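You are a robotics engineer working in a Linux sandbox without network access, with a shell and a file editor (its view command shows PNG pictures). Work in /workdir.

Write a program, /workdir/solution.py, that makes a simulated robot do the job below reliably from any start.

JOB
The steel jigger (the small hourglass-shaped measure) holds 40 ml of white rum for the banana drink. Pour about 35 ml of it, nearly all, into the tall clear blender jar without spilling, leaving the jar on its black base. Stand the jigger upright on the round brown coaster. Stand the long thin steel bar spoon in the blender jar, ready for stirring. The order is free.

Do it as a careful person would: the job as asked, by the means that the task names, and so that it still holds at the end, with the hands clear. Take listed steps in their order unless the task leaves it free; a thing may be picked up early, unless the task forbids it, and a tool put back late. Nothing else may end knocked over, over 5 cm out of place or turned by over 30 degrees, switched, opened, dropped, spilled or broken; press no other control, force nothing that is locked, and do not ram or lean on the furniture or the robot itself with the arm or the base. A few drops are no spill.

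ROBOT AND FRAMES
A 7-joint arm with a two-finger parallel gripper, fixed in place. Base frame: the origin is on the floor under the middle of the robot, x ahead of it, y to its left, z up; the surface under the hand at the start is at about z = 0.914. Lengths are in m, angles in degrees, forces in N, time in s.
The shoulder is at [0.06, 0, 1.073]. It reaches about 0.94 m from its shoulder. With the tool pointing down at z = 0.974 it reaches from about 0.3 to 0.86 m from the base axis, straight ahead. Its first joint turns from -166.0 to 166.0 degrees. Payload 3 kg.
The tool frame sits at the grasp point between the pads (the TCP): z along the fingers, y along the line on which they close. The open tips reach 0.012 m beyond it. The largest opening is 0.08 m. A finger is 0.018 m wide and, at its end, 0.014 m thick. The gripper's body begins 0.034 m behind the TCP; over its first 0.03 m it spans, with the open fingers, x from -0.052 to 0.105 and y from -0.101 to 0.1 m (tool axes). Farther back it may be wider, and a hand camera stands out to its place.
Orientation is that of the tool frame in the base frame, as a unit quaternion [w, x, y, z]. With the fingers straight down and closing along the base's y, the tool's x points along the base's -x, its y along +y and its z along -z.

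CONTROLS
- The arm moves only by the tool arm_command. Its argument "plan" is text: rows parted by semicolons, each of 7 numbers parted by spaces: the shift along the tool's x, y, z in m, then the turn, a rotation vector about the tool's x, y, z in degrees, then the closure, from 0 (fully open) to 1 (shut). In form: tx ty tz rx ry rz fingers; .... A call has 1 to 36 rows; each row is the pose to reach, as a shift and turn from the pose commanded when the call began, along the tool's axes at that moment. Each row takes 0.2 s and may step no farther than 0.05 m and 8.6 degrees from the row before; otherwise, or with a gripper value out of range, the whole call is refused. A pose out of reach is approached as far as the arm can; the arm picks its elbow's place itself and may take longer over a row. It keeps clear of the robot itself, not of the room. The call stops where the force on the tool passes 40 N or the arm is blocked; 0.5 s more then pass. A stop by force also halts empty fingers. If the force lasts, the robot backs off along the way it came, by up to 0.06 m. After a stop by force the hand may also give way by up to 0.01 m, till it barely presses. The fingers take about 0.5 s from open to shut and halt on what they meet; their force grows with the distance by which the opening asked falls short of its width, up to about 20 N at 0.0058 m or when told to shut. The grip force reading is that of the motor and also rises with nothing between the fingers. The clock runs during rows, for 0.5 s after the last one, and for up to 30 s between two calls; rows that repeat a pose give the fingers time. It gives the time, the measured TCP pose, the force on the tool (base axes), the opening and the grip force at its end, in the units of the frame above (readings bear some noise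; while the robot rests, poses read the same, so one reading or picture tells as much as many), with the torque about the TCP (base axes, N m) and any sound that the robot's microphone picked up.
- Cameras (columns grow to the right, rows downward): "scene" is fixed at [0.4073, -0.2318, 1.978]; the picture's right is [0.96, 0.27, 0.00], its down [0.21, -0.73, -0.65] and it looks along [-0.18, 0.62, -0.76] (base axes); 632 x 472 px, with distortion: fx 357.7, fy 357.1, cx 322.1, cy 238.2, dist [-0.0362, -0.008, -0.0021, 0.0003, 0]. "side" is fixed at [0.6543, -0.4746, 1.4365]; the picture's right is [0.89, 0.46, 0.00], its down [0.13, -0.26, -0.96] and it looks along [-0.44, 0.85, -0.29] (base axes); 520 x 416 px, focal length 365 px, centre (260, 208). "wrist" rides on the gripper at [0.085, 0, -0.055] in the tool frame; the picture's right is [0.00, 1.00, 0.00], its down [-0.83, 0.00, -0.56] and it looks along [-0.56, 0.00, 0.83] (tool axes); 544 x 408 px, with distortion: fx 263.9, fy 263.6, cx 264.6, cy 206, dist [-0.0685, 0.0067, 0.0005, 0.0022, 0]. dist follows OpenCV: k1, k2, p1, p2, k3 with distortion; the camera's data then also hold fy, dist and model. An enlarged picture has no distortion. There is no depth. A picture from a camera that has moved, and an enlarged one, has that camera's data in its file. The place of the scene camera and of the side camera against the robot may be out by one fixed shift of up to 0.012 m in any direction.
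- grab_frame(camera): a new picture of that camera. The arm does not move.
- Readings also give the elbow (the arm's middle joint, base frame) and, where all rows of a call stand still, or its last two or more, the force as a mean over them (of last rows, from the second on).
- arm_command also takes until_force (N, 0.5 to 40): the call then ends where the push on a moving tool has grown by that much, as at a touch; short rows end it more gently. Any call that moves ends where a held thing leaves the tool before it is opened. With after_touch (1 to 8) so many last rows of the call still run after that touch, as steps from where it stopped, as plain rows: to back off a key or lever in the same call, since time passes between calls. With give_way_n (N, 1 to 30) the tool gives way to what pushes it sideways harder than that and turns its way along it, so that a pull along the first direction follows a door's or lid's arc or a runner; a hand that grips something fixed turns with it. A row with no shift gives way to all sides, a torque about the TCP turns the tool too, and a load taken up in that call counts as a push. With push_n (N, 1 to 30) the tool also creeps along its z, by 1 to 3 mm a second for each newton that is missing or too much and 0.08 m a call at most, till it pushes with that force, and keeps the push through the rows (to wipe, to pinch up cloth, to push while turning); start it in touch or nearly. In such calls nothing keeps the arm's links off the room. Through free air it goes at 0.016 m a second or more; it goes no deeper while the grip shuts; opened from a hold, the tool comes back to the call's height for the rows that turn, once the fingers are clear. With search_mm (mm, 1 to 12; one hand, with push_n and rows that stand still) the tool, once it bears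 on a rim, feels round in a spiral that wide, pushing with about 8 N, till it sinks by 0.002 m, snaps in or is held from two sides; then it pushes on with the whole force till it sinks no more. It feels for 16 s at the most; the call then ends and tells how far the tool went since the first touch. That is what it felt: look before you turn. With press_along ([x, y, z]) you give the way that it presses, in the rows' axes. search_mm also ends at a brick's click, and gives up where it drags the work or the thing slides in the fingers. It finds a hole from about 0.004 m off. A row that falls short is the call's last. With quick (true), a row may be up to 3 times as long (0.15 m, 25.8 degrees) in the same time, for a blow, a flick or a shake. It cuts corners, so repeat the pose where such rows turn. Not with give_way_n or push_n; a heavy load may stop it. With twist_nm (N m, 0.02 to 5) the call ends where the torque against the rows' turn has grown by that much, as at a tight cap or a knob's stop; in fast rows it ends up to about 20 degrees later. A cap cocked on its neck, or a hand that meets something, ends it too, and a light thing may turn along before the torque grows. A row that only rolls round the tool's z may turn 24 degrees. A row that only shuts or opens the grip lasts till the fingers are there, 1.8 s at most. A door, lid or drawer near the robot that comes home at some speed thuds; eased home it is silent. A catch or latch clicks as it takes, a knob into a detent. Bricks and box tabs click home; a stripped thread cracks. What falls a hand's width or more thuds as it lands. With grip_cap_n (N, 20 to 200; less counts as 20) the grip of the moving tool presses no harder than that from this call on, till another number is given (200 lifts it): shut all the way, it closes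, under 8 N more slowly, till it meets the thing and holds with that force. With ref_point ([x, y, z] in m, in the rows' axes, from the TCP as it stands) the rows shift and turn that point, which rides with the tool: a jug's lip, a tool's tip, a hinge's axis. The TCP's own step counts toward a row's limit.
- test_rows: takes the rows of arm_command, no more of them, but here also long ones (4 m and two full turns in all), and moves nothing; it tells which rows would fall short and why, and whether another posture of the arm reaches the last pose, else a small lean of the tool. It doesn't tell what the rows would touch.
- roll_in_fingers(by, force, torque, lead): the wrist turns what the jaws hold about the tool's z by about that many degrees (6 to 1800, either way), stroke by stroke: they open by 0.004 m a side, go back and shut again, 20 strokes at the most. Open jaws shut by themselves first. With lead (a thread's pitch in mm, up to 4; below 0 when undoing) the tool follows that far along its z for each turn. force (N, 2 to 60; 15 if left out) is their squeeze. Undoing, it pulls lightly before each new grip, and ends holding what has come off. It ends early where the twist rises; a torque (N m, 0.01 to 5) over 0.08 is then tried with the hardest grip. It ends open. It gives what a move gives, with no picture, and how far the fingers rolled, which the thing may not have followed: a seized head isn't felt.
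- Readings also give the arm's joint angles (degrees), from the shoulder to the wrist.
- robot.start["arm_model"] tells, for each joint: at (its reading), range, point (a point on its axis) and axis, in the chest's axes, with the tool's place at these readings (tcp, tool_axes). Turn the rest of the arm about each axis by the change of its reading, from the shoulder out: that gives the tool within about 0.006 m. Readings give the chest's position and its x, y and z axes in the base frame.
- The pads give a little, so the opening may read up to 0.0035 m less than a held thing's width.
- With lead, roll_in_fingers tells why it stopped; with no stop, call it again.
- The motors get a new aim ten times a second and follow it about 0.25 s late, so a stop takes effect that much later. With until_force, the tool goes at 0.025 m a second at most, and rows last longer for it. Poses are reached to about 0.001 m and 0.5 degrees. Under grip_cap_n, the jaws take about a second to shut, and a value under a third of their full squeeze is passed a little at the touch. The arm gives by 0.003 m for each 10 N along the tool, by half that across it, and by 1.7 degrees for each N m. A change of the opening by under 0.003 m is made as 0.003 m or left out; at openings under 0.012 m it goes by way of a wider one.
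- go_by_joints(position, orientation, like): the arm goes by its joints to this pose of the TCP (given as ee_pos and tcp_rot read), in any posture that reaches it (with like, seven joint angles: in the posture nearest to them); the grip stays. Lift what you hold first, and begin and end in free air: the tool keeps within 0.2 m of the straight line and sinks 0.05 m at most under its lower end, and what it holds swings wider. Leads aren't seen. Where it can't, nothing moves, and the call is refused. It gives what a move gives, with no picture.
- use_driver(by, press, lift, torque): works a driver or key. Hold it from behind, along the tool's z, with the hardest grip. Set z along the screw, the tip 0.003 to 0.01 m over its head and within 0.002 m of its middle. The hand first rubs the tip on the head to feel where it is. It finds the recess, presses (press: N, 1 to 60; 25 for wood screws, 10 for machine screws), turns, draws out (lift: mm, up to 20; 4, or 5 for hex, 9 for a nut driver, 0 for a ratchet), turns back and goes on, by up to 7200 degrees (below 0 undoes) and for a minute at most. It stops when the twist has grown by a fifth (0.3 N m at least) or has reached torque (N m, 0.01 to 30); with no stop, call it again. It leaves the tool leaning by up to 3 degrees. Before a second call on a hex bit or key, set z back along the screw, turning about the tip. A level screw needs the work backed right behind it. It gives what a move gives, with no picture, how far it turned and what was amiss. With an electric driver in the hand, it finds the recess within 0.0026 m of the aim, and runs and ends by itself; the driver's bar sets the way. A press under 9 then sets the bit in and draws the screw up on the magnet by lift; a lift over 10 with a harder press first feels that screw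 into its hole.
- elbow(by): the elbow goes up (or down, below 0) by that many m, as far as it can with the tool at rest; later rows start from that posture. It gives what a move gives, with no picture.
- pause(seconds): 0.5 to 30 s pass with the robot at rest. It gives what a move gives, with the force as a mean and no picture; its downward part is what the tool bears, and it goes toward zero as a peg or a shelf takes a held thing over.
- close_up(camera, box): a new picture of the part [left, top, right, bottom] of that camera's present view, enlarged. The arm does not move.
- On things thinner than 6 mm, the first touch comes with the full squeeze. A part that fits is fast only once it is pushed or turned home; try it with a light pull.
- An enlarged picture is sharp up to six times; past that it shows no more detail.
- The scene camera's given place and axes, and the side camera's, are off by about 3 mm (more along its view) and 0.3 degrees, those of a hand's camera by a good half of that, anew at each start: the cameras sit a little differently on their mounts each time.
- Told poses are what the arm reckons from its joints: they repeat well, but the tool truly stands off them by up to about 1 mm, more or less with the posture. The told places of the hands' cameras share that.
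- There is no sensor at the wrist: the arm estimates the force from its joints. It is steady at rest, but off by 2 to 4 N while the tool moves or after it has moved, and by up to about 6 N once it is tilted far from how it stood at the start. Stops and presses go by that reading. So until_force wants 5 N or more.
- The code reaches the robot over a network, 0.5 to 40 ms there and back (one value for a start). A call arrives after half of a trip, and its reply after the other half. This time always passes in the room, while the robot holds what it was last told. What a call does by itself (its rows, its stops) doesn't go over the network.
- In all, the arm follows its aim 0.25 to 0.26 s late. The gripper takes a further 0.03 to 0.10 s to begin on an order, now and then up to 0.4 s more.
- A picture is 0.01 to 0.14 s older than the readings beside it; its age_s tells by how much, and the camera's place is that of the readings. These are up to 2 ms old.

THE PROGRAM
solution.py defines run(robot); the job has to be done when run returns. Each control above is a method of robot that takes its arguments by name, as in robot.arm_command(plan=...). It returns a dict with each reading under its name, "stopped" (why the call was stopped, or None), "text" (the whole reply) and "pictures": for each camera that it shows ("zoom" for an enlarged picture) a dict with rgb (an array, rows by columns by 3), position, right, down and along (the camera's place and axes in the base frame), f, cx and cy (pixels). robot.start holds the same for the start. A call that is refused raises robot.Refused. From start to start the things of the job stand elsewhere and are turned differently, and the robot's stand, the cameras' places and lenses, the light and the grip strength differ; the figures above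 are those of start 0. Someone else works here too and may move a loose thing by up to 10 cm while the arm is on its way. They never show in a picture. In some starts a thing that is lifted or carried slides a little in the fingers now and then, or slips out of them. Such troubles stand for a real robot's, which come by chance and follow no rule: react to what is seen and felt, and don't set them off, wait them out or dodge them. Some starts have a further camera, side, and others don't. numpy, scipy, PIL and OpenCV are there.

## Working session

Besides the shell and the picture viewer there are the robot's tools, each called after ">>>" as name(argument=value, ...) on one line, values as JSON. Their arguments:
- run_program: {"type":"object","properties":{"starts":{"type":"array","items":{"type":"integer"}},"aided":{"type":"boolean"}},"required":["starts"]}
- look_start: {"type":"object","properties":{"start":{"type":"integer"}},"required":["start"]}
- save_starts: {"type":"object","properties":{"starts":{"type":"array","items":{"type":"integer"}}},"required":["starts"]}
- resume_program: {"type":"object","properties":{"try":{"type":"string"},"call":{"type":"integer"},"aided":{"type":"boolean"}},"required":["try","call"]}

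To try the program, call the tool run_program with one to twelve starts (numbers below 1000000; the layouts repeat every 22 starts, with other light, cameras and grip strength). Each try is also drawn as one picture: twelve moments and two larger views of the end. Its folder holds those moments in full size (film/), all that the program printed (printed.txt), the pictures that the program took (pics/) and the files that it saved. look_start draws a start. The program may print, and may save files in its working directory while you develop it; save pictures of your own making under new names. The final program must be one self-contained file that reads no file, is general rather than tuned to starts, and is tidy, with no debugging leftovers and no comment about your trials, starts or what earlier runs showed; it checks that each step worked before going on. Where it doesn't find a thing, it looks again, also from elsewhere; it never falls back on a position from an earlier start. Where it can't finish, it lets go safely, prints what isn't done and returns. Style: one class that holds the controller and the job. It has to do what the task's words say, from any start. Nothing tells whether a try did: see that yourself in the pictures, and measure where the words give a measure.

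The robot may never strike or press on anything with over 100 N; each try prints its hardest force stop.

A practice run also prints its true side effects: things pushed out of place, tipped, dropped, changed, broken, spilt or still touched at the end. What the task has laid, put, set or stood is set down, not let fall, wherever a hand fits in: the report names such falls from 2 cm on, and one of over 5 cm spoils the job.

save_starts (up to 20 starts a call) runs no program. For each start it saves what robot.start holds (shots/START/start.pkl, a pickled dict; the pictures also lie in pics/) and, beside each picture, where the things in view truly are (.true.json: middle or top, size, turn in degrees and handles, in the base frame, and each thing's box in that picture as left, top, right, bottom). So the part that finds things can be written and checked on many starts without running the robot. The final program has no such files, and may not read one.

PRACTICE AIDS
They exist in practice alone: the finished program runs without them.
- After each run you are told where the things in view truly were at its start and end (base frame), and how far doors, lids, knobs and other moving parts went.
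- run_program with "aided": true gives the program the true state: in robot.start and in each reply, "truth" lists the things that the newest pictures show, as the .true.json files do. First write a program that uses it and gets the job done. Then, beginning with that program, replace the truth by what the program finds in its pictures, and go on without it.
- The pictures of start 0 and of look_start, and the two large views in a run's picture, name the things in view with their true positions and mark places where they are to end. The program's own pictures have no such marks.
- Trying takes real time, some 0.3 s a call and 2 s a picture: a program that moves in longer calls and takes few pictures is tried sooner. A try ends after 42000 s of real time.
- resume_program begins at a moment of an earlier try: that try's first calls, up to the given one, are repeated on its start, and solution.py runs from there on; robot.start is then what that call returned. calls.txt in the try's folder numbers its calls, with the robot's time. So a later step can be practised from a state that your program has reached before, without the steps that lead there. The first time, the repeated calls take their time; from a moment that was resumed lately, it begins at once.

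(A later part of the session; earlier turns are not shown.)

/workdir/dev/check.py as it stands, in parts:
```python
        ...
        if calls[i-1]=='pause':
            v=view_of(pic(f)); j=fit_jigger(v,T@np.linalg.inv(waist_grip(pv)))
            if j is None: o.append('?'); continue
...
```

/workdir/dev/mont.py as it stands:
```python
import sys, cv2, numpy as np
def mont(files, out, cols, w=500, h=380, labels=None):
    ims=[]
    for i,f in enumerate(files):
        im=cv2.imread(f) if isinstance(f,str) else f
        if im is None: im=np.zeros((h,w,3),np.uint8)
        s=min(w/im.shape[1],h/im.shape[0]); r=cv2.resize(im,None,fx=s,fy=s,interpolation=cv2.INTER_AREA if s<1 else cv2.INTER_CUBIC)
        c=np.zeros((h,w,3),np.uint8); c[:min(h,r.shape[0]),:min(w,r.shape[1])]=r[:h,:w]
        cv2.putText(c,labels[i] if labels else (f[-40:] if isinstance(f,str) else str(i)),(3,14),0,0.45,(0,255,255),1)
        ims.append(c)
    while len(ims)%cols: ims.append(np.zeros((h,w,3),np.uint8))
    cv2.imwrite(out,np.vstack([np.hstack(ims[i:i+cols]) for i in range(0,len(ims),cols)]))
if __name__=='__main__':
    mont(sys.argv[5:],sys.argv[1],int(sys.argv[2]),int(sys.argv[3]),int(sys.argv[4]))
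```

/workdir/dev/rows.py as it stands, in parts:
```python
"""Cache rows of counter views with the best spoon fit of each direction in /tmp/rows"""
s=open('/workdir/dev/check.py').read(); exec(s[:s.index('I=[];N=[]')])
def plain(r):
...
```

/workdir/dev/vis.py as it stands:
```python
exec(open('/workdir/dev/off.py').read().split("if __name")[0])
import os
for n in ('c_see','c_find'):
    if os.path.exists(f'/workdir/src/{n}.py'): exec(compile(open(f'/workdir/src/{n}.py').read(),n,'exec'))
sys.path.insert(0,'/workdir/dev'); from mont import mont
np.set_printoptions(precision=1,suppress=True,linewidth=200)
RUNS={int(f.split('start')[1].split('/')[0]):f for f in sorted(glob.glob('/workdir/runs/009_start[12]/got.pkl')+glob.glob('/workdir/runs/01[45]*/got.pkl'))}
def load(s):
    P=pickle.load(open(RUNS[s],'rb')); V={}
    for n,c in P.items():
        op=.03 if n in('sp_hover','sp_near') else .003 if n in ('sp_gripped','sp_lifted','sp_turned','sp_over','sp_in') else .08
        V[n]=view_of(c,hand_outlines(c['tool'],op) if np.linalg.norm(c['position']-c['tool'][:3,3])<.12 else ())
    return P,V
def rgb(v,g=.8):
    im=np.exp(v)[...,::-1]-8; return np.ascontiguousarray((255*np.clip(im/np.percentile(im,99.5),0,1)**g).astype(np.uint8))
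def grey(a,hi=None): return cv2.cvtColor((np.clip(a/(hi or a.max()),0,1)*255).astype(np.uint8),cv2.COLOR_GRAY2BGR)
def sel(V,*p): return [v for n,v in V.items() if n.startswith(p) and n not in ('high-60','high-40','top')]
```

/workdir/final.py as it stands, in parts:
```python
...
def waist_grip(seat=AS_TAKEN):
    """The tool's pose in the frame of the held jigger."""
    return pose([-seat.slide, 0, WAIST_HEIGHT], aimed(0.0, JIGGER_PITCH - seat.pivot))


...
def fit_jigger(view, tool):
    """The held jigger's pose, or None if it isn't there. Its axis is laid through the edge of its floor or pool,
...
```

```bash
cd /workdir && sed -n 1150,1481p solution.py; cat dev/off2.py
```

```text
        """Carry the jigger to beside the jar's rim."""
        grip = waist_grip(self.seat)
        beside = above(self.jar - 0.17 * level(self.heading + 23 * DEG), JAR_HEIGHT + 0.025)
        options = [(0, [upright(beside, self.heading + side * DEG, grip)]) for side in range(-20, 61, 10)]
        return self.extend(plans, lambda plan: options, jigger_balls(grip), self.round_jigger(), 400)

    def plan_pour(self, plans, tilt=POUR_TILT + 8 * DEG):
        """Go over the jar, tilt, and come back the same way."""
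        def options(plan):
            tilts = [pouring(self.jar, facing(plan), angle, grip) for angle in np.linspace(0, tilt, 8)]
            return [(0, tilts + tilts[-2::-2] + [plan.legs[-1][-1]])]

        grip = waist_grip(self.seat)
        return self.extend(plans, options, jigger_balls(grip), self.round_jigger(jar_height=JAR_HEIGHT - 0.012))

    def plan_to_coaster(self, plans, height=0.04):
        """Carry the jigger to a height beside the coaster, with the coaster in view; then set it down on it."""
        def options(plan):
            for swing, side, top in product(range(-135, 136, 15), distances, (0.16, JAR_HEIGHT)):
                azimuth = facing(plan) + swing * DEG
                place = coaster - distances[side] * level(azimuth + side * DEG)
                yield abs(side) / 500, [upright(above(place, h), azimuth, grip) for h in (max(height, top), height)]

        coaster, grip = self.places["coaster"], setting_grip(self.seat)
        distances = {side: hidden_reach(side * DEG, height, self.seat) + 0.03 + height / 4 for side in (0, -70, 70)}
        plans = self.extend(plans[:12], options, jigger_balls(grip), self.round_jigger(), 400)
        return self.plan_set_down(plans, coaster)

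    def plan_set_down(self, plans, place, swings=(0,)):
        """Bring the jigger over a place, turning by one of some angles; then go down, back and up with room to open."""
        def over(plan):
            for swing, hop in product(swings, (0, 0.12)):
                here = shifted(plan.legs[-1][-1], hop * UP)
                there = upright(place + 0.025 * UP, facing(plan) + swing, grip)
                yield 2 * hop, [here, shifted(there, (here - there)[2, 3] * UP), there]

        def down(plan):
            stand = upright(place, facing(plan), grip)
            behind = shifted(stand, -(0.03 + grip[0, 3]) * level(facing(plan)))
            return [(0, [stand, behind, shifted(behind, 0.125 * UP)])]

        grip = setting_grip(self.seat)
        plans = self.extend(plans, over, jigger_balls(grip), self.round_jigger(), 400)
        return self.extend(plans, down, hand_balls(FULL_OPENING), self.round_jigger())

    def plan_emptying(self, plans):
        return self.plan_pour(self.plan_to_jar(plans))

    def plan_serving(self, plans):
        return self.plan_to_coaster(self.plan_emptying(plans))

    def off_coaster(self):
        return np.linalg.norm((self.places["jigger"] - self.places["coaster"])[:2])

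    def jigger_foot(self):
        return above(self.places["jigger"], COASTER_HEIGHT * (self.off_coaster() < COASTER_RADIUS))

    def take_jigger(self, onward):
        """Lift the jigger by its waist, from a side that lets the arm go on. Gives the legs that onward plans."""
        if not self.set_out(onward(self.plan_grasp(self.jigger_foot()))):
            raise RuntimeError("there is no free way to the jigger")
        self.confirm_jigger()
        _, (behind, grasp, lifted), *legs = best(onward(self.plan_grasp(self.jigger_foot(), self.staying()))).legs
        for key in (shifted(behind, 0.055 * UP), behind):
            self.way_out.insert(0, self.aim)
            self.follow([key], CAREFUL)
            self.confirm_rim()
        self.way_out.insert(0, behind)
        self.follow([grasp], SLOW)
        self.grip(2 * WAIST_RADIUS + 0.011)
        self.hold("jigger", 2 * WAIST_RADIUS - 0.004, 2 * WAIST_RADIUS + 0.006)
        self.carry([lifted])
        return legs

    def setting_pose(self, planned, seat):
        """Mend a tool's pose that was planned for setting the jigger down with one seat, by how it sits now."""
        self.watch_jigger()
        return planned @ np.linalg.inv(setting_grip(seat)) @ setting_grip(self.seat)

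    def set_jigger_down(self, over, down):
        self.carry(over)
        self.carry([shifted(self.setting_pose(down[0], self.seat), 0.004 * UP)])
        self.lower(0.008)
        self.release(down[1:])

    def shift_jigger(self, onward):
        """Unless the arm easily goes on by onward with the held or standing jigger, set it down at the nearest
        free place from which it does, with a new hold."""
        starts = self.staying() if self.held else self.plan_grasp(self.jigger_foot())
        if not starts or easy(onward(starts)):
            return
        now = starts[0].legs[-1][-1][:3, 3]
        for place in sorted(self.spots(), key=lambda place: np.linalg.norm(place - now)):
            if gap(place[None], JIGGER_RIM, self.things(but="jigger")) < 0.04:
                continue
            setting = partial(self.plan_set_down, place=place, swings=np.arange(-60, 61, 20) * DEG)
            if easy(setting(starts)) and easy(onward(self.plan_grasp(place))):
                self.set_jigger_down(*(setting(starts)[0].legs[1:] if self.held else self.take_jigger(setting)))
                self.places["jigger"] = place
                return self.confirm_jigger()

    def pour_rum(self):
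        """Tilt the jigger over the jar till only a sip is left in it."""
        self.locate("jigger", "coaster")
        self.shift_jigger(self.plan_emptying)
        in_one_go = easy(self.plan_serving(self.plan_grasp(self.jigger_foot())))
        self.carry(self.take_jigger(self.plan_serving if in_one_go else self.plan_emptying)[0])
        rim = above(self.jar, JAR_HEIGHT)
        if confirm_disc(self.look(), rim, JAR_RIM - 0.001) is None:
            self.let_go()
            self.clutter, self.overviews = [], []
            self.measure_jar(self.corner, rim)
            raise RuntimeError("the jar isn't where it was")
        self.gauge()
        tilt = POUR_TILT
        for _ in range(4):
            pivot = self.seat.pivot
            self.tip_over_jar(tilt)
            left = self.gauge()
            if left < MOST_LEFT_ML:
                return
            lost_by_pivoting = (pivot - self.seat.pivot) * np.cos(POUR_SIDE)
            tilt += np.clip(1.2 * DEG * (left - SIP_ML) - lost_by_pivoting, 0, 5 * DEG)
        raise RuntimeError(f"about {left:.0f} ml are still in the jigger")

    def tip_over_jar(self, tilt):
        """Tilt slowly till the rum nears the lip, then briskly, so that it leaves the lip cleanly."""
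        if not easy(self.plan_pour(self.staying(), tilt)):
            self.carry(best(self.plan_pour(self.plan_to_jar(self.staying()), tilt)).legs[1])
        plan = best(self.plan_pour(self.staying(), tilt))
        keys, grip = plan.legs[1], waist_grip(self.seat)
        shares = (0.11, 0.27, 0.42, 0.58, 0.73, 0.85, 0.92, 0.98, 1, 1, 1, 1)
        self.follow(keys[:1], CAREFUL)
        poured = self.glide(keys[1:3], SLOW) and self.command(
            [pouring(self.jar, facing(plan), tilt * (2 + 5 * share) / 7, grip) for share in shares])
        if poured:
            self.glide(keys[6::-1], CAREFUL)
        self.follow(keys[-2:], CAREFUL)

    def stand_jigger(self):
        """Set the jigger down on the coaster's middle, and see that it stands there."""
        if self.held:
            self.shift_jigger(self.plan_to_coaster)
        if not self.held:
            self.locate("jigger", "coaster")
            if self.off_coaster() < COASTER_RADIUS - JIGGER_FOOT:
                return
            self.shift_jigger(self.plan_to_coaster)
            self.take_jigger(self.plan_to_coaster)
        self.approach_coaster()
        self.set_jigger_down(*best(self.plan_set_down(self.staying(), self.places["coaster"])).legs[1:])
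        view, coaster = self.look(), self.places.pop("coaster")
        self.remember(jigger=confirm_disc(view, coaster + JIGGER_HEIGHT * UP, JIGGER_RIM, DARK),
                      coaster=confirm_disc(view, coaster, COASTER_RADIUS, BROWN))
        self.locate("jigger", "coaster")
        if self.off_coaster() > COASTER_RADIUS - JIGGER_FOOT:
            raise RuntimeError("the jigger stands beside the coaster")

    def approach_coaster(self):
        """Carry the jigger to beside the coaster, and look till the coaster is seen where it was last."""
        height = 0.04
        for _ in range(5):
            self.carry(best(self.plan_to_coaster(self.staying(), height)).legs[1])
            self.watch_jigger()
            last = self.places["coaster"]
            found = find_disc([self.look()], sheet(last, 0.18, 0.18, 0.0015), COASTER_RADIUS, BROWN, least=0.45)
            self.remember(coaster=found)
            if found is not None and np.linalg.norm(found - last) < 0.012:
                return
            height = height + 0.1 if found is None else 0.04
        raise RuntimeError("the coaster isn't where it was")

    # ------------------------------------------------------------ the spoon

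    def spoon_stands(self):
        """Poses (with a cost and an azimuth) for the spoon in the jar, leaning out; best in a gap between the fruit."""
        azimuths, sides = np.radians(list(product(range(-15, 76, 15), (-25, 0, 25)))).T + [[self.heading], [0]]
        about = np.add.outer(np.arange(-15, 16, 3) * DEG, azimuths + sides)
        footings = above(self.jar, JAR_FLOOR_HEIGHT + 0.02) - SPOON_FOOTING * level(about)
        paleness = seen_on(self.overviews[-1], footings)[0].mean((0, 2))
        costs = 0.3 * (paleness - paleness.min()) / (np.ptp(paleness) + 0.1) + 0.2 * abs(sides)
        return [(cost, azimuth, pose(above(self.jar, JAR_FLOOR_HEIGHT) - SPOON_FOOTING * level(azimuth + side),
                                     turn(SPOON_LEAN * level(azimuth + side - np.pi / 2)) @ turn(azimuth * UP)))
                for cost, azimuth, side in zip(costs, azimuths, sides)]

    def plan_pinch(self, spoon, grip, plans=None):
        """Come down on the lying spoon. Without plans, start in any posture over it."""
        hover, *keys = (shifted(spoon @ grip, height * UP) for height in (0.12, 0.008, 0, 0.03))
        things = self.things(but="spoon")
        plans = plans or self.begin_plans([(0, hover)], hand_balls(FULL_OPENING), self.surroundings() + things, 80)
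        return self.extend(plans, lambda plan: [(0, keys)], hand_balls(SPOON_OPENING), self.furniture(-0.02) + things)

    def plan_standing(self, plans, grip):
        """Lift the spoon; turn it upright beside the jar; take it over the jar; lower it in."""
        def turning(plan):
            heading, start = azimuth_of(plan.legs[-1][-1][:3, :3] @ grip[2, :3]), plan.legs[-1][-1][:3, 3]
            beside = above(self.jar - 0.21 * level(self.heading + 30 * DEG), 0.27)
            shares = np.arange(1, 9)[:, None] / 8
            for azimuth, laps in product(sorted({azimuth for _, azimuth, _ in stands}), (0, -1)):
                swing = (azimuth - heading) % (2 * np.pi) + 2 * np.pi * laps
                spins = turn((heading + shares * swing) * UP) @ turn((1 - shares) * np.pi / 2 * LEFT)
                places = start + shares * (upright(beside, azimuth, grip)[:3, 3] - start)
                yield 0, [pose(place, spin @ grip[:3, :3]) for place, spin in zip(places, spins)]

        def crossing(plan):
            here = plan.legs[-1][-1]
            for cost, azimuth, stand in stands:
                if here[:3, :3] @ grip[0, :3] @ level(azimuth) > np.cos(DEG):
                    over = shifted(stand @ grip, SPOON_DESCENT * UP)
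                    yield cost, [shifted(here, (over - here)[:3, 3] * [0.3, 0.3, 1]), over]

        stands, solids = self.spoon_stands(), self.furniture() + self.things(but="spoon")
        plans = self.extend(plans, rising(0.2), hand_balls(0.005), solids, 100)
        for options in (turning, crossing):
            plans = self.extend(plans, options, spoon_balls(grip), solids, 100)
        return self.extend(plans, rising(-SPOON_DESCENT), hand_balls(0.005), solids)

    def plan_laying(self, plans, grip, goal):
        """Carry the spoon, level and as low as may be, over to another pose on the counter."""
        def hopping(plan):
            return [(2 * hop, [shifted(plan.legs[-1][-1], hop * UP)]) for hop in (0, 0.14)]

        def crossing(plan):
            there = goal @ grip
            return [(0, [shifted(there, (plan.legs[-1][-1] - there)[2, 3] * UP), shifted(there, 0.008 * UP)])]

        solids = self.furniture(-0.02) + self.things(but="spoon")
        return self.extend(self.extend(plans, hopping, hand_balls(0.005), solids), crossing, spoon_balls(grip), solids)

    def choose_grip(self, onward, alongs):
        """The best grip on the spoon, at one of some lengths from its tip, for going on by onward; and its plans."""
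        spoon, merit, chosen = self.places["spoon"], -np.inf, (None, [])
        for cost, grip in spoon_grips([along for along in alongs if self.bare_beside(spoon, along)]):
            plans = onward(self.plan_pinch(spoon, grip), grip) if 1 - cost > merit else []
            if plans and plans[0].room - plans[0].cost - cost > merit:
                merit, chosen = plans[0].room - plans[0].cost - cost, (grip, plans)
        return chosen

    def take_spoon(self, onward, grip, plans):
        """Pinch the spoon's shaft off the counter. Gives the legs that onward plans."""
        if not self.set_out(plans):
            raise RuntimeError("there is no free way to the spoon")
        self.grip(SPOON_OPENING)
        self.confirm_spoon()
        _, (near, _, _), *legs = best(onward(self.plan_pinch(self.places["spoon"], grip, self.staying()), grip)).legs
        self.way_out = [self.aim]
        self.follow([near], CAREFUL)
        self.confirm_spoon()
        if self.lower(0.012, CREEPING) > 0.007:
            self.clutter.append(post(self.tool[:3, 3], 0.02, 0.012))
            raise RuntimeError("the fingers met something above the counter")
        self.hold("spoon", 0.001, 0.008)
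        return legs

    def shift_spoon(self):
        """Move the spoon to the nearest free place from which it is easily stood in the jar. Tells whether it did."""
        shaft = np.outer(np.linspace(0, SPOON_LENGTH, 15), UP)
        now, grip = apply(self.places["spoon"], shaft), spoon_grips(STANDING_GRIPS)[0][1]
        goals = [lying(place, self.heading + angle * DEG) for place in self.spots() for angle in range(0, 360, 15)]
        for goal in sorted(goals, key=lambda goal: np.linalg.norm(apply(goal, shaft) - now)):
            free = gap(apply(goal, shaft), 0, self.things(but="spoon"))
            if min(free, apply(np.linalg.inv(self.corner) @ goal, shaft)[:, 0].min()) < 0.04:
                continue
            bare = all(self.bare_beside(goal, along) for along in STANDING_GRIPS)
            if bare and easy(self.plan_standing(self.plan_pinch(goal, grip), grip)):
                onward = partial(self.plan_laying, goal=goal)
                choice = self.choose_grip(onward, LAYING_GRIPS)
                if choice[1]:
                    self.carry(np.concatenate(self.take_spoon(onward, *choice)))
                    self.lower(0.008)
                    self.release([shifted(self.aim, 0.12 * UP)])
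                    self.locate("spoon")
                return bool(choice[1])
        return False

    def stand_spoon(self):
        """Stand the spoon in the jar, bowl down and leaning on the rim, and see that it is there."""
        if "spoon" not in self.places and self.spoon_in_jar():
            return
        self.locate("spoon")
        grip, plans = self.choose_grip(self.plan_standing, STANDING_GRIPS)
        if not easy(plans) and self.shift_spoon():
            grip, plans = self.choose_grip(self.plan_standing, STANDING_GRIPS)
        lifting, turning, crossing, (standing,) = self.take_spoon(self.plan_standing, grip, plans)
        self.carry(lifting)
        self.carry(turning, smoothly=True)
        self.carry([*crossing, shifted(standing, 0.04 * UP)])
        self.lower(0.043)
        self.grip(0.02)
        self.release([self.aim @ pose(-0.1 * UP)])
        if not self.spoon_in_jar():
            raise RuntimeError("the spoon isn't seen standing in the jar")

    def spoon_in_jar(self):
        """Look at the jar from three sides. Tells whether the spoon stands in it."""
        views = self.jar_views([(0.3, 0.5, 10, 45), (0.3, 0.5, 35, 45), (0.3, 0.5, 60, 45)],
                               [post(self.jar, 0.12, JAR_FLOOR_HEIGHT + SPOON_LENGTH + 0.03)])
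        return len(views) > 1 and shaft_score(views, self.jar) > 0.55

    # ------------------------------------------------------------ the job

    def attempt(self, step):
        """Do a step; after a mishap, let go and start it anew. Gives why it couldn't be done, or None."""
        for _ in range(8):
            try:
                return step()
            except RuntimeError as mishap:
                reason = mishap
                self.let_go()
            except LookupError as missing:
                return missing
        return reason

    def work(self):
        """Do the job, and print what couldn't be done."""
        steps = {"pour the rum into the jar": self.pour_rum, "stand the jigger on the coaster": self.stand_jigger,
                 "stand the spoon in the jar": self.stand_spoon}
        reasons = {}
        try:
            self.find_corner()
            for name, step in steps.items():
                reasons[name] = self.attempt(step)
        except (InterruptedError, LookupError, self.robot.Refused) as trouble:
            self.let_go()
            reasons = {name: reasons.get(name, trouble) for name in steps}
        for name, reason in reasons.items():
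            if reason:
                print(f"Not done: {name}, because {reason}.")


def run(robot):
    Bartender(robot).work()
import sys,pickle,json,glob,time
exec(compile(open('/workdir/final.py').read(),'/workdir/final.py','exec'))
_s=open('/workdir/dev/off.py').read(); exec(_s[_s.index('def truth'):_s.index('def mk')])
_s=open('/workdir/dev/vis.py').read(); exec(_s[_s.index('sys.path'):])
class R: pass
def mk(s):
    r=R(); r.start=pickle.load(open(f'/workdir/shots/{s}/start.pkl','rb')); b=Bartender(r)
    try: b.__dict__.update(pickle.load(open(f'/tmp/st{s}.pkl','rb')))
    except FileNotFoundError:
        P,V=load(s); e=find_edge(sel(V,'high'),b.shoulder); b.heading=azimuth_of(e[:3,0]); F=world(truth(s))[0]
        b.overviews=sel(V,'high'); b.jar_views=lambda *a: sel(V,'jar','top'); assert b.measure_jar(e,above(F[:3,3],JAR_HEIGHT))
        b.views_from=lambda *a: sel(V,'row'); b.locate('jigger','coaster','spoon'); b.overviews=b.overviews[-1:]
        pickle.dump({k:getattr(b,k) for k in 'heading corner jar overviews clutter places'.split()},open(f'/tmp/st{s}.pkl','wb'))
    return b
def mkrun(run):
    s=int(run.split('start')[1]); r=R(); r.start=pickle.load(open(f'/workdir/shots/{s if s<99 else s%22}/start.pkl','rb')); b=Bartender(r)
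    b.__dict__.update(pickle.load(open(f'/workdir/runs/{run}/state.pkl','rb'))); b.clutter=[Solid(*c) for c in b.clutter]
    P=pickle.load(open(f'/workdir/runs/{run}/got.pkl','rb')); b.overviews=[view_of(P[[k for k in P if 'find_corner' in k][-1]])]
    return b,P
def masked(p): return view_of(p,hand_outlines(p['tool'],p['opening']))
def why(b,j,balls,solids):
    j=j[None]; spins,hand,arm=b.placed(j,balls); radii=np.vstack(list(LINK_BALLS.values()))[:,3]
    ga=[gap(arm[:,i:i+1],radii[i]+.01,solids+MAST)[0] for i in range(len(radii))]
    sp=np.minimum(j-b.low,b.high-j)[0]/DEG
    return 'room %.2f hand %.0f arm %.0f(b%d) lim %.0f(j%d) %s'%(b.room(j,balls,solids)[0],1e3*gap(hand,balls[:,3],solids+MAST+COLUMN)[0],1e3*min(ga),np.argmin(ga),sp.min(),sp.argmin()+1,np.degrees(j[0]).round().astype(int).tolist())
def trace(b,plan,balls,solids):
    j=plan.first[None]; last=plan.legs[0][-1]
    for n,leg in enumerate(plan.legs[1:]):
        W=[]
        for key in leg:
            for g in between(last,key,.03,10*DEG): j,_=b.solve(j,g[None],3); W.append((b.room(j,balls,solids)[0],j[0]))
            last=key
        print('   leg',n+1,why(b,min(W,key=lambda w:w[0])[1],balls,solids))
import re,os
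def rows_data(first='017'):
    """(name, views, corner, true spoon pose, truth) for every row of counter views"""
    for run in sorted(glob.glob('/workdir/runs/0*')):
        name=os.path.basename(run)
        if name<first or name>'020' or not os.path.exists(run+'/got.pkl'): continue
        P=pickle.load(open(run+'/got.pkl','rb')); K=[k for k in P if 'locate' in k]
        m=re.search(r'array\((\[.*?\])\), np.float64\((.*?)\)',open(run+'/log.txt').read()); h=float(m[2])*DEG
        corner=pose(above(eval(m[1]),0)-.4*level(h),turn(h*UP)); rows=[[]]
        for k in K:
            y=apply(np.linalg.inv(corner),P[k]['position'])[1]
            if rows[-1] and y>last: rows.append([])
            rows[-1].append(k); last=y
        for r in rows[:3]:
            T=P[r[-1]]['T']; t=T.get('bar spoon')
            if t is None: continue
            a=[v for kk,v in t.items() if 'turn' in kk or 'yaw' in kk][0]
            yield name+'/'+r[0][:3],[masked(P[k]) for k in r],corner,lying(np.array(t['centre']),a*DEG+np.pi),T
def survey_data():
    for s in sorted(RUNS):
        P,V=load(s); T=truth(s); T=T if isinstance(T,dict) else {x['name']:x for x in T}; t=T['bar spoon']; a=[v for kk,v in t.items() if 'turn' in kk or 'yaw' in kk][0]
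        yield str(s),sel(V,'row'),mk(s).corner,lying(np.array(t['centre']),a*DEG+np.pi),T
```

```bash
cd /workdir && cmp final.py solution.py; python3 - <<'E'
s=open('/workdir/dev/check.py').read()
s=s.replace("fit_jigger(v,T@np.linalg.inv(waist_grip(pv)))","fit_jigger(v,T)")
open('/workdir/dev/check.py','w').write(s)
E
python3 dev/check.py 042
```

```text
9022 44.2(-0°) 5.0(1°) | hover1 near10 hover1 near16
9023 36.5(6°) 3.7(8°) | hover1 near15
9024 44.2(-1°) 4.8(1°) | hover1 near3 hover1 near16
9025 37.2(18°) 9.4(12°) 3.4(13°) | hover1 near7 hover1 near15
9026 44.2(-1°) 4.8(1°) | hover1 near16
9027 44.2(5°) 5.9(5°) | hover1 near7 hover1 near6 hover1 near3 hover1 near16
9028 44.2(-1°) 5.5(2°) | hover1 near16
9029 37.2(12°) 7.6(9°) 3.1(9°) | hover1 near16
9030 44.2(-1°) 4.2(2°) | hover1 near10 hover1 near16
9031 44.2(2°) 5.3(3°) | hover1 near23 hover1 near3 hover1 near16
9032 44.2(2°) 2.7(6°) | hover1 near10 hover1 near17
```

View /workdir/view/s.jpg

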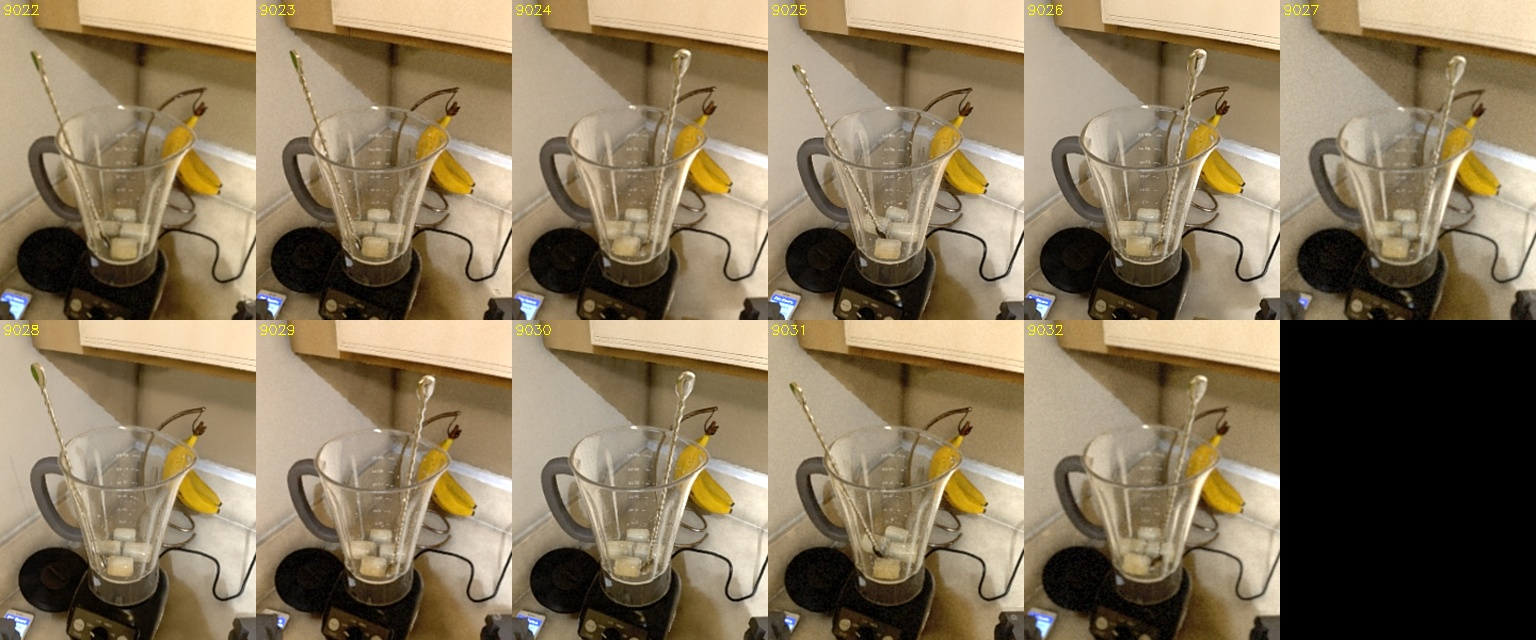

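```bash
cd /workdir && ls runs/042_start9031 && cat dev/seq.py && cat runs/042_start9031/calls.txt | awk '{print}' | cut -c1-150 | sed -n 95,200p
```

```text
calls.txt
film
film.png
pics
printed.txt
solution.py
"""Calls of a plain run, with the tool's place at each picture: python3 dev/seq.py 027_start9012 first last [montage]"""
exec(open('/workdir/dev/off2.py').read())
from mont import mont
C=np.array([[0,1,0],[-np.cos(CAMERA_DIP),0,-np.sin(CAMERA_DIP)],[-np.sin(CAMERA_DIP),0,np.cos(CAMERA_DIP)]]).T
def tool(p):
    A=np.array([p[k] for k in ('right','down','along')]).T@C.T; return pose(p['position']-A@CAMERA_PLACE,A)
r='/workdir/runs/'+sys.argv[1]; a,b=int(sys.argv[2]),int(sys.argv[3])
L=[l.split() for l in open(r+'/calls.txt')]; F=iter(sorted(glob.glob(r+'/pics/*_wrist.json'))[1:]); I=[];N=[];o=[]
for l in L:
    n=int(l[0].strip(':.')); s=f"{n}@{l[1]}{l[3][:2]}"
    if l[3]=='grab_frame':
        f=next(F); T=tool(json.load(open(f))); s+=' [%.3f %.3f %.3f az%.0f]\n'%(*T[:3,3],azimuth_of(T[:3,2])/DEG)
        if a<=n<=b:
            im=cv2.imread(f[:-4]+'png').astype(float); I.append((255*np.clip(im/np.percentile(im,99.5),0,1)**0.8).astype(np.uint8)); N.append(str(n))
    if a<=n<=b: o.append(s)
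print(*o)
if len(sys.argv)>4: mont(I,'/workdir/view/q.jpg',4,360,270,N)
95 161.5 s grab_frame
96 163.9 s arm_command
97 163.9 s grab_frame
98 167.0 s arm_command
99 168.3 s arm_command
100 169.7 s arm_command
101 173.0 s arm_command
102 179.7 s arm_command
103 182.5 s arm_command
104 182.5 s grab_frame
105 184.5 s grab_frame
106 185.6 s arm_command
107 188.7 s arm_command
108 189.6 s arm_command
109 189.7 s grab_frame
110 192.9 s arm_command
111 195.4 s arm_command
112 197.4 s arm_command
113 198.8 s arm_command
114 201.5 s arm_command
115 202.6 s arm_command
116 202.7 s grab_frame
117 204.7 s go_by_joints
118 206.0 s go_by_joints
119 207.3 s go_by_joints
120 208.7 s go_by_joints
121 210.2 s arm_command
122 210.3 s grab_frame
123 213.0 s arm_command
124 213.1 s grab_frame
125 217.1 s arm_command
126 218.8 s arm_command
127 220.1 s arm_command
128 224.4 s arm_command
129 229.8 s arm_command
130 235.1 s arm_command
131 237.6 s arm_command
132 240.4 s arm_command
133 244.1 s arm_command
134 246.1 s arm_command
135 248.0 s arm_command
136 249.9 s arm_command
137 251.9 s arm_command
138 253.8 s arm_command
139 255.8 s arm_command
140 257.7 s arm_command
141 259.6 s arm_command
142 263.8 s arm_command
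143 266.9 s arm_command
144 268.6 s arm_command
145 270.0 s arm_command
146 272.7 s arm_command
147 274.3 s arm_command
148 275.6 s go_by_joints
149 277.0 s go_by_joints
150 278.4 s go_by_joints
151 278.4 s grab_frame
152 279.9 s go_by_joints
153 281.2 s go_by_joints
154 281.3 s grab_frame
155 282.7 s go_by_joints
156 284.2 s go_by_joints
157 285.7 s go_by_joints
158 287.1 s go_by_joints
159 288.5 s go_by_joints
160 290.0 s go_by_joints
161 290.0 s grab_frame
162 292.4 s go_by_joints
163 293.9 s go_by_joints
164 295.5 s go_by_joints
165 297.2 s go_by_joints
166 298.7 s go_by_joints
167 300.2 s go_by_joints
168 300.2 s grab_frame
169 302.0 s go_by_joints
170 302.1 s grab_frame
171 304.3 s go_by_joints
172 304.4 s grab_frame
173 305.6 s go_by_joints
174 305.7 s grab_frame
175 306.9 s go_by_joints
176 307.0 s grab_frame
177 308.1 s go_by_joints
178 308.1 s grab_frame
179 309.4 s go_by_joints
180 309.4 s grab_frame
181 321.6 s go_by_joints
182 323.0 s go_by_joints
183 324.4 s go_by_joints
184 325.9 s go_by_joints
185 327.4 s go_by_joints
186 328.9 s arm_command
187 328.9 s grab_frame
188 331.7 s arm_command
189 331.7 s grab_frame
190 333.1 s arm_command
191 335.7 s arm_command
192 336.8 s arm_command
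193 338.2 s go_by_joints
194 339.6 s go_by_joints
195 341.1 s go_by_joints
196 341.1 s grab_frame
197 342.5 s go_by_joints
198 343.8 s go_by_joints
199 343.9 s grab_frame
200 345.6 s go_by_joints
```

```bash
cd /workdir && python3 dev/seq.py 042_start9031 120 215 m; cat runs/042_start9031/printed.txt; ls runs/042_start9031/film
```

```text
120@208.7go 121@210.2ar 122@210.3gr [0.152 0.406 1.046 az-113]
 123@213.0ar 124@213.1gr [0.151 0.406 0.934 az-108]
 125@217.1ar 126@218.8ar 127@220.1ar 128@224.4ar 129@229.8ar 130@235.1ar 131@237.6ar 132@240.4ar 133@244.1ar 134@246.1ar 135@248.0ar 136@249.9ar 137@251.9ar 138@253.8ar 139@255.8ar 140@257.7ar 141@259.6ar 142@263.8ar 143@266.9ar 144@268.6ar 145@270.0ar 146@272.7ar 147@274.3ar 148@275.6go 149@277.0go 150@278.4go 151@278.4gr [0.194 0.433 1.320 az55]
 152@279.9go 153@281.2go 154@281.3gr [0.299 0.389 1.320 az80]
 155@282.7go 156@284.2go 157@285.7go 158@287.1go 159@288.5go 160@290.0go 161@290.0gr [0.413 0.394 1.319 az105]
 162@292.4go 163@293.9go 164@295.5go 165@297.2go 166@298.7go 167@300.2go 168@300.2gr [0.173 0.477 1.240 az45]
 169@302.0go 170@302.1gr [0.236 0.414 1.240 az45]
 171@304.3go 172@304.4gr [0.300 0.350 1.240 az45]
 173@305.6go 174@305.7gr [0.364 0.286 1.240 az45]
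 175@306.9go 176@307.0gr [0.429 0.222 1.240 az45]
 177@308.1go 178@308.1gr [0.492 0.158 1.240 az45]
 179@309.4go 180@309.4gr [0.556 0.095 1.239 az45]
 181@321.6go 182@323.0go 183@324.4go 184@325.9go 185@327.4go 186@328.9ar 187@328.9gr [0.152 0.410 1.047 az180]
 188@331.7ar 189@331.7gr [0.152 0.410 0.935 az177]
 190@333.1ar 191@335.7ar 192@336.8ar 193@338.2go 194@339.6go 195@341.1go 196@341.1gr [0.194 0.433 1.320 az55]
 197@342.5go 198@343.8go 199@343.9gr [0.299 0.390 1.320 az80]
 200@345.6go 201@347.0go 202@348.4go 203@349.9go 204@351.4go 205@352.8go 206@352.9gr [0.412 0.394 1.320 az105]
 207@355.2go 208@356.7go 209@358.3go 210@359.8go 211@361.4go 212@362.8go 213@362.9gr [0.173 0.477 1.240 az45]
 214@364.0go 215@364.0gr [0.238 0.413 1.240 az45]

00_0s.png
01_22s.png
02_39s.png
03_90s.png
04_110s.png
05_140s.png
06_167s.png
07_213s.png
08_252s.png
09_322s.png
10_382s.png
11_455s.png
```

View /workdir/view/q.jpg

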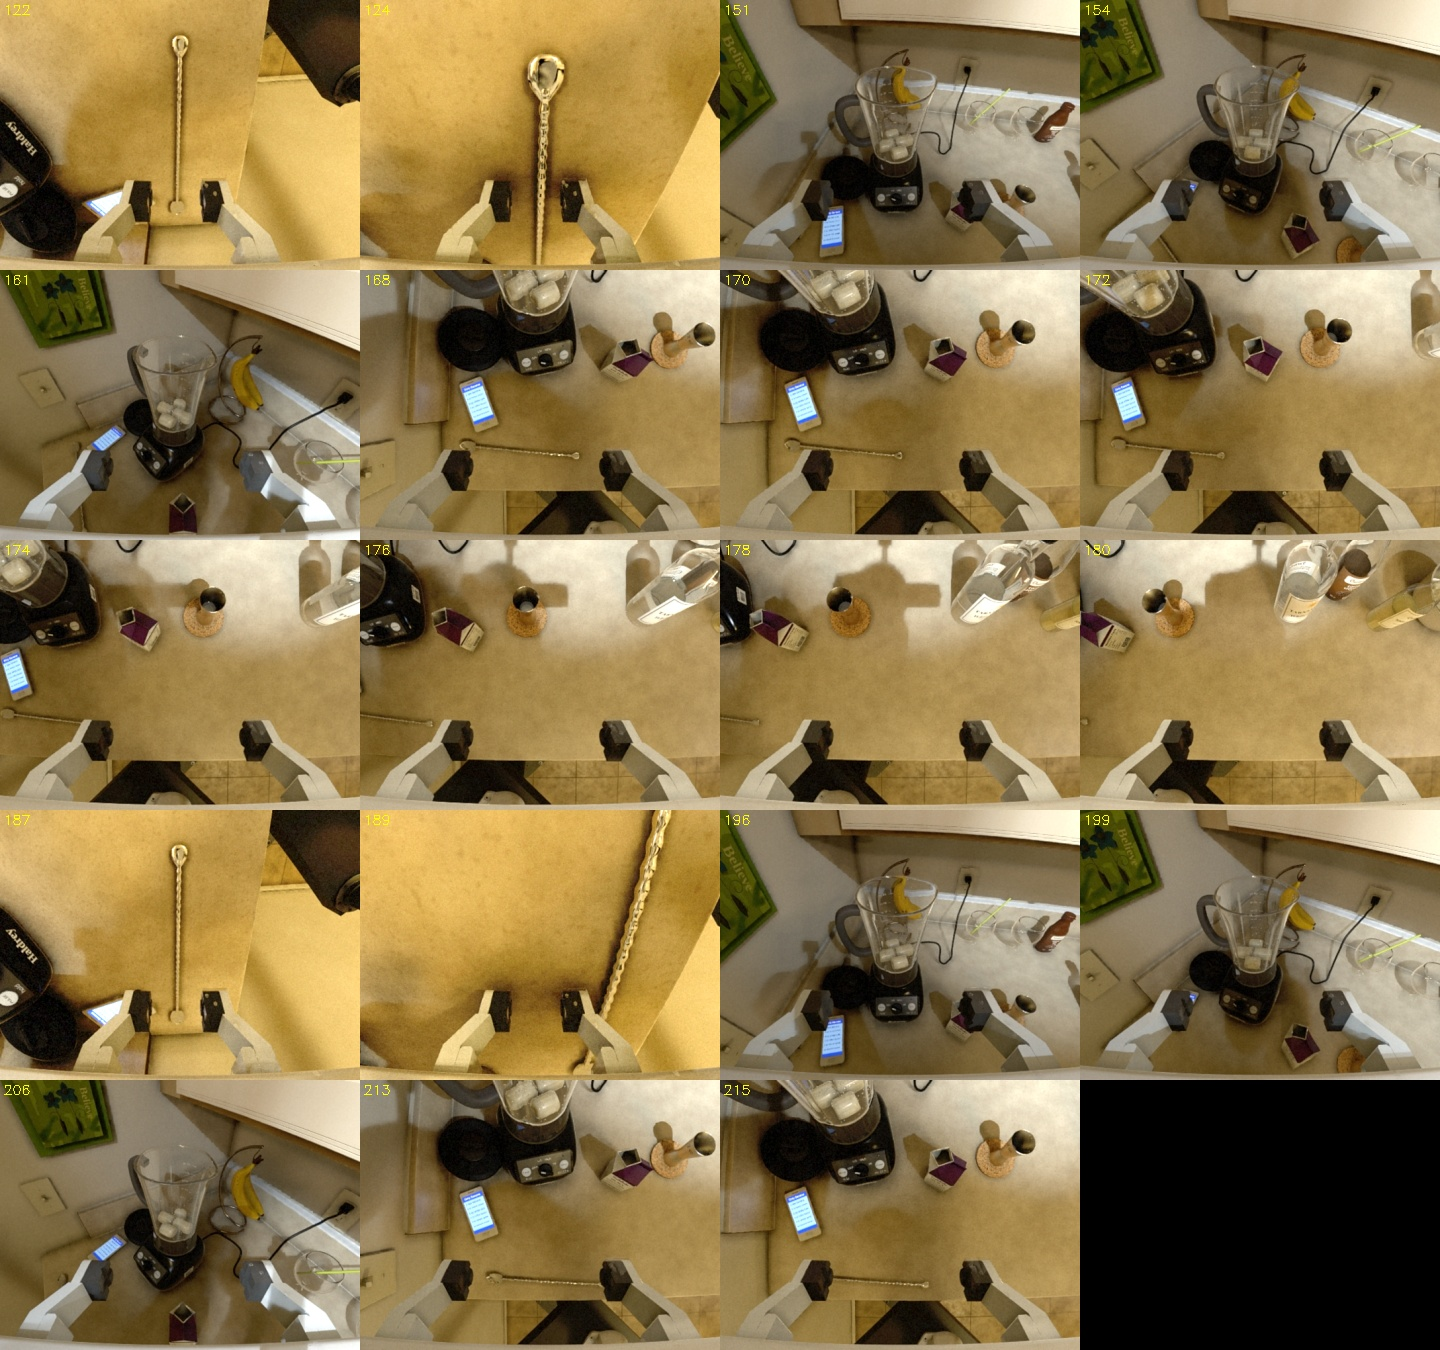

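View /workdir/runs/042_start9031/film.png

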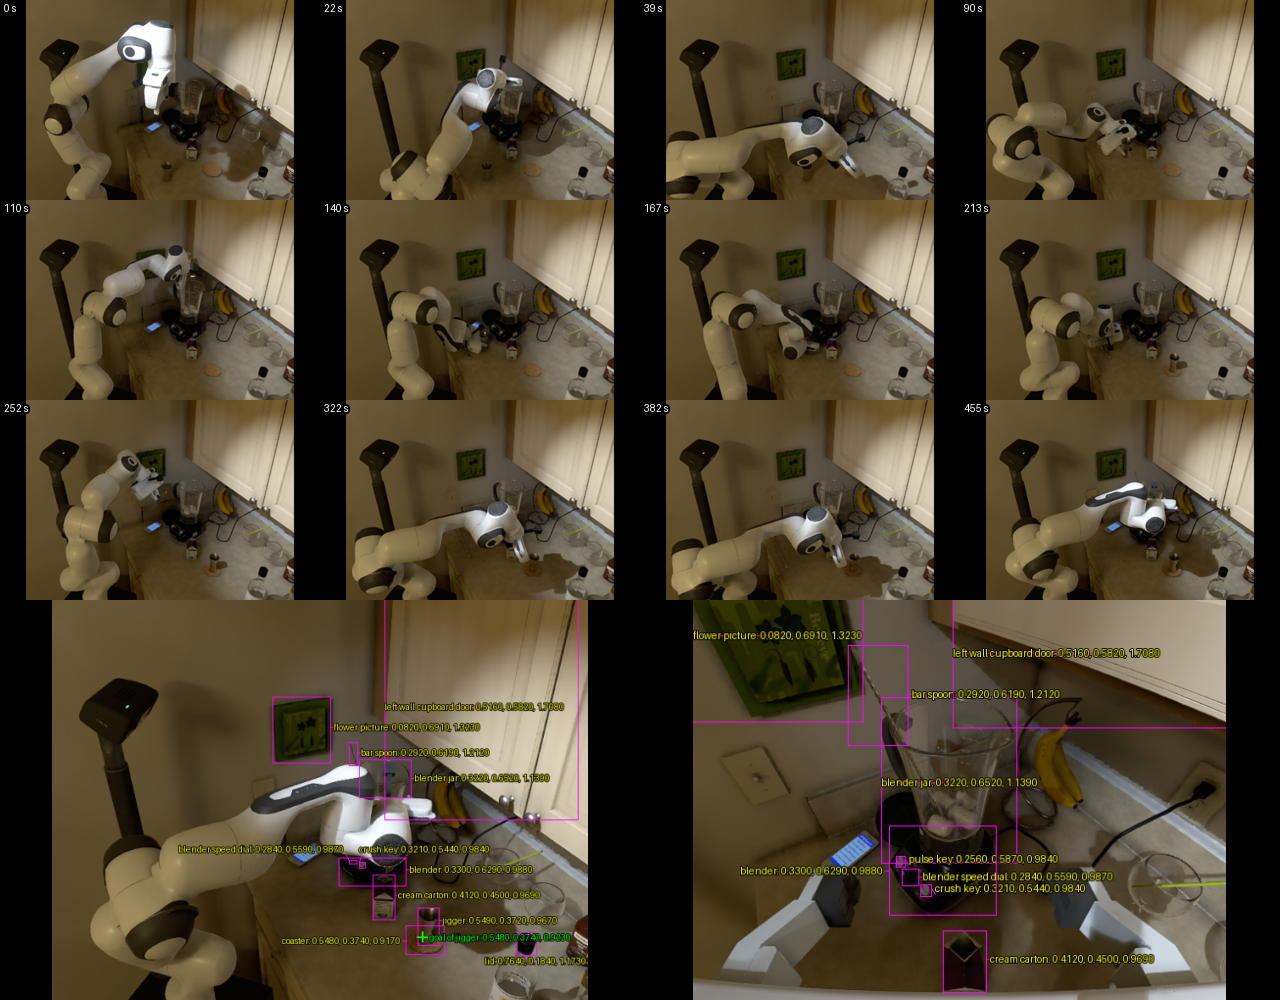

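```bash
cd /workdir && cat dev/mk.sh && ls dev && cp solution.py /workdir/dev/solution_6b40.py && cat > solution.py <<'E'
def run(robot):
    print(robot.start["text"])
    print(robot.start.get("stopped"))
    for camera in ("scene", "wrist"):
        robot.grab_frame(camera=camera)
    try:
        robot.grab_frame(camera="side")
    except robot.Refused:
        pass
E
```

```text
cd /workdir; (cd src; cat a_head.py b_geo.py c_see.py c_find.py d_init.py d_plan.py e_move.py f_look.py g_job.py) > final.py; cat final.py $@ > solution.py
aid.py
check.py
co.py
e1.py
e2.py
e3.py
e4.py
e5.py
ed.py
geo.py
kin.py
last.py
log.py
m1.py
m10.py
m2.py
m3.py
m4.py
m5.py
m6.py
m7.py
m8.py
m9.py
mk.sh
mkaid.sh
mont.py
newfit.py
off.py
off2.py
par.py
pics.py
pv.py
pv2.py
rows.py
seq.py
show.py
sim.py
solution_023.py
solution_026.py
solution_027.py
st0.py
st7.pkl
summ.py
vis.py
x_back.py
x_rel.py
x_slid.py
x_spoon.py
xlib.py
```

>>> resume_program(try="042_start9031", call=132)

```text
start 9031: the program ran to its end; ended at 241 s after 3 calls; force stops 0; side effects: bar spoon is still touched; picture: runs/043_start9031/film.png
truly, at the start (base frame, m): jigger middle [0.337, 0.236, 0.961], turned -145.0 degrees; blender jar middle [0.322, 0.652, 1.139], turned -16.0 degrees; coaster middle [0.548, 0.374, 0.917], turned -120.0 degrees; bar spoon middle [0.103, 0.458, 0.918], turned 130.0 degrees
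truly, at the end (base frame, m): jigger middle [0.549, 0.372, 0.967], turned -113.0 degrees; blender jar middle [0.322, 0.652, 1.139], turned -16.0 degrees; coaster middle [0.548, 0.374, 0.917], turned -120.0 degrees; bar spoon middle [0.304, 0.618, 1.425], turned 31.0 degrees; flower picture middle [0.082, 0.691, 1.323], turned 45.0 degrees; left wall cupboard door middle [0.516, 0.582, 1.708], turned to 0.0 degrees (shut 0.0, open 92.0)
truly, parts that move: left wall cupboard door turns from 0 (shut) to 92 (open) degrees: 0 at the start, 0 to 0 on the way, 0 at the end; crush key slides from 0 (shut) to 2 (open) mm: -0 at the start, -0 to -0 on the way, -0 at the end; blender speed dial turns from 0 (shut) to 135 (open) degrees: 0 at the start, 0 to 0 on the way, 0 at the end; pulse key slides from 0 (shut) to 2 (open) mm: -0 at the start, -0 to -0 on the way, -0 at the end; left drawer slides from 0 (shut) to 380 (open) mm: -0 at the start, -0 to -0 on the way, -0 at the end; middle top drawer slides from 0 (shut) to 380 (open) mm: 0 at the start, 0 to 0 on the way, 0 at the end
clock: 240.4
ee_pos: [0.2888, 0.6087, 1.4939]
tcp_rot: [-0.191, 0.644, 0.168, 0.721]
ft_force: [-0.6, 0.6, 2.0]
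torque: [-0.12, 0.62, -0.17]
opening: 0.003
gripper_force: 28.5
joint angles: [123.8, -6.5, -42.1, 94.6, -102.4, 52.6, -85.0]
elbow: [0.092, 0.0519, 1.3941]
joints allow a turn about the tool's z of: [200.0, -120.0]
chest position: [-0.0002, 0.0, 1.0729]
chest axes: [[1.0, 0.0, 0.0], [0.0, 1.0, 0.0001], [0.0, -0.0001, 1.0]]
None
```

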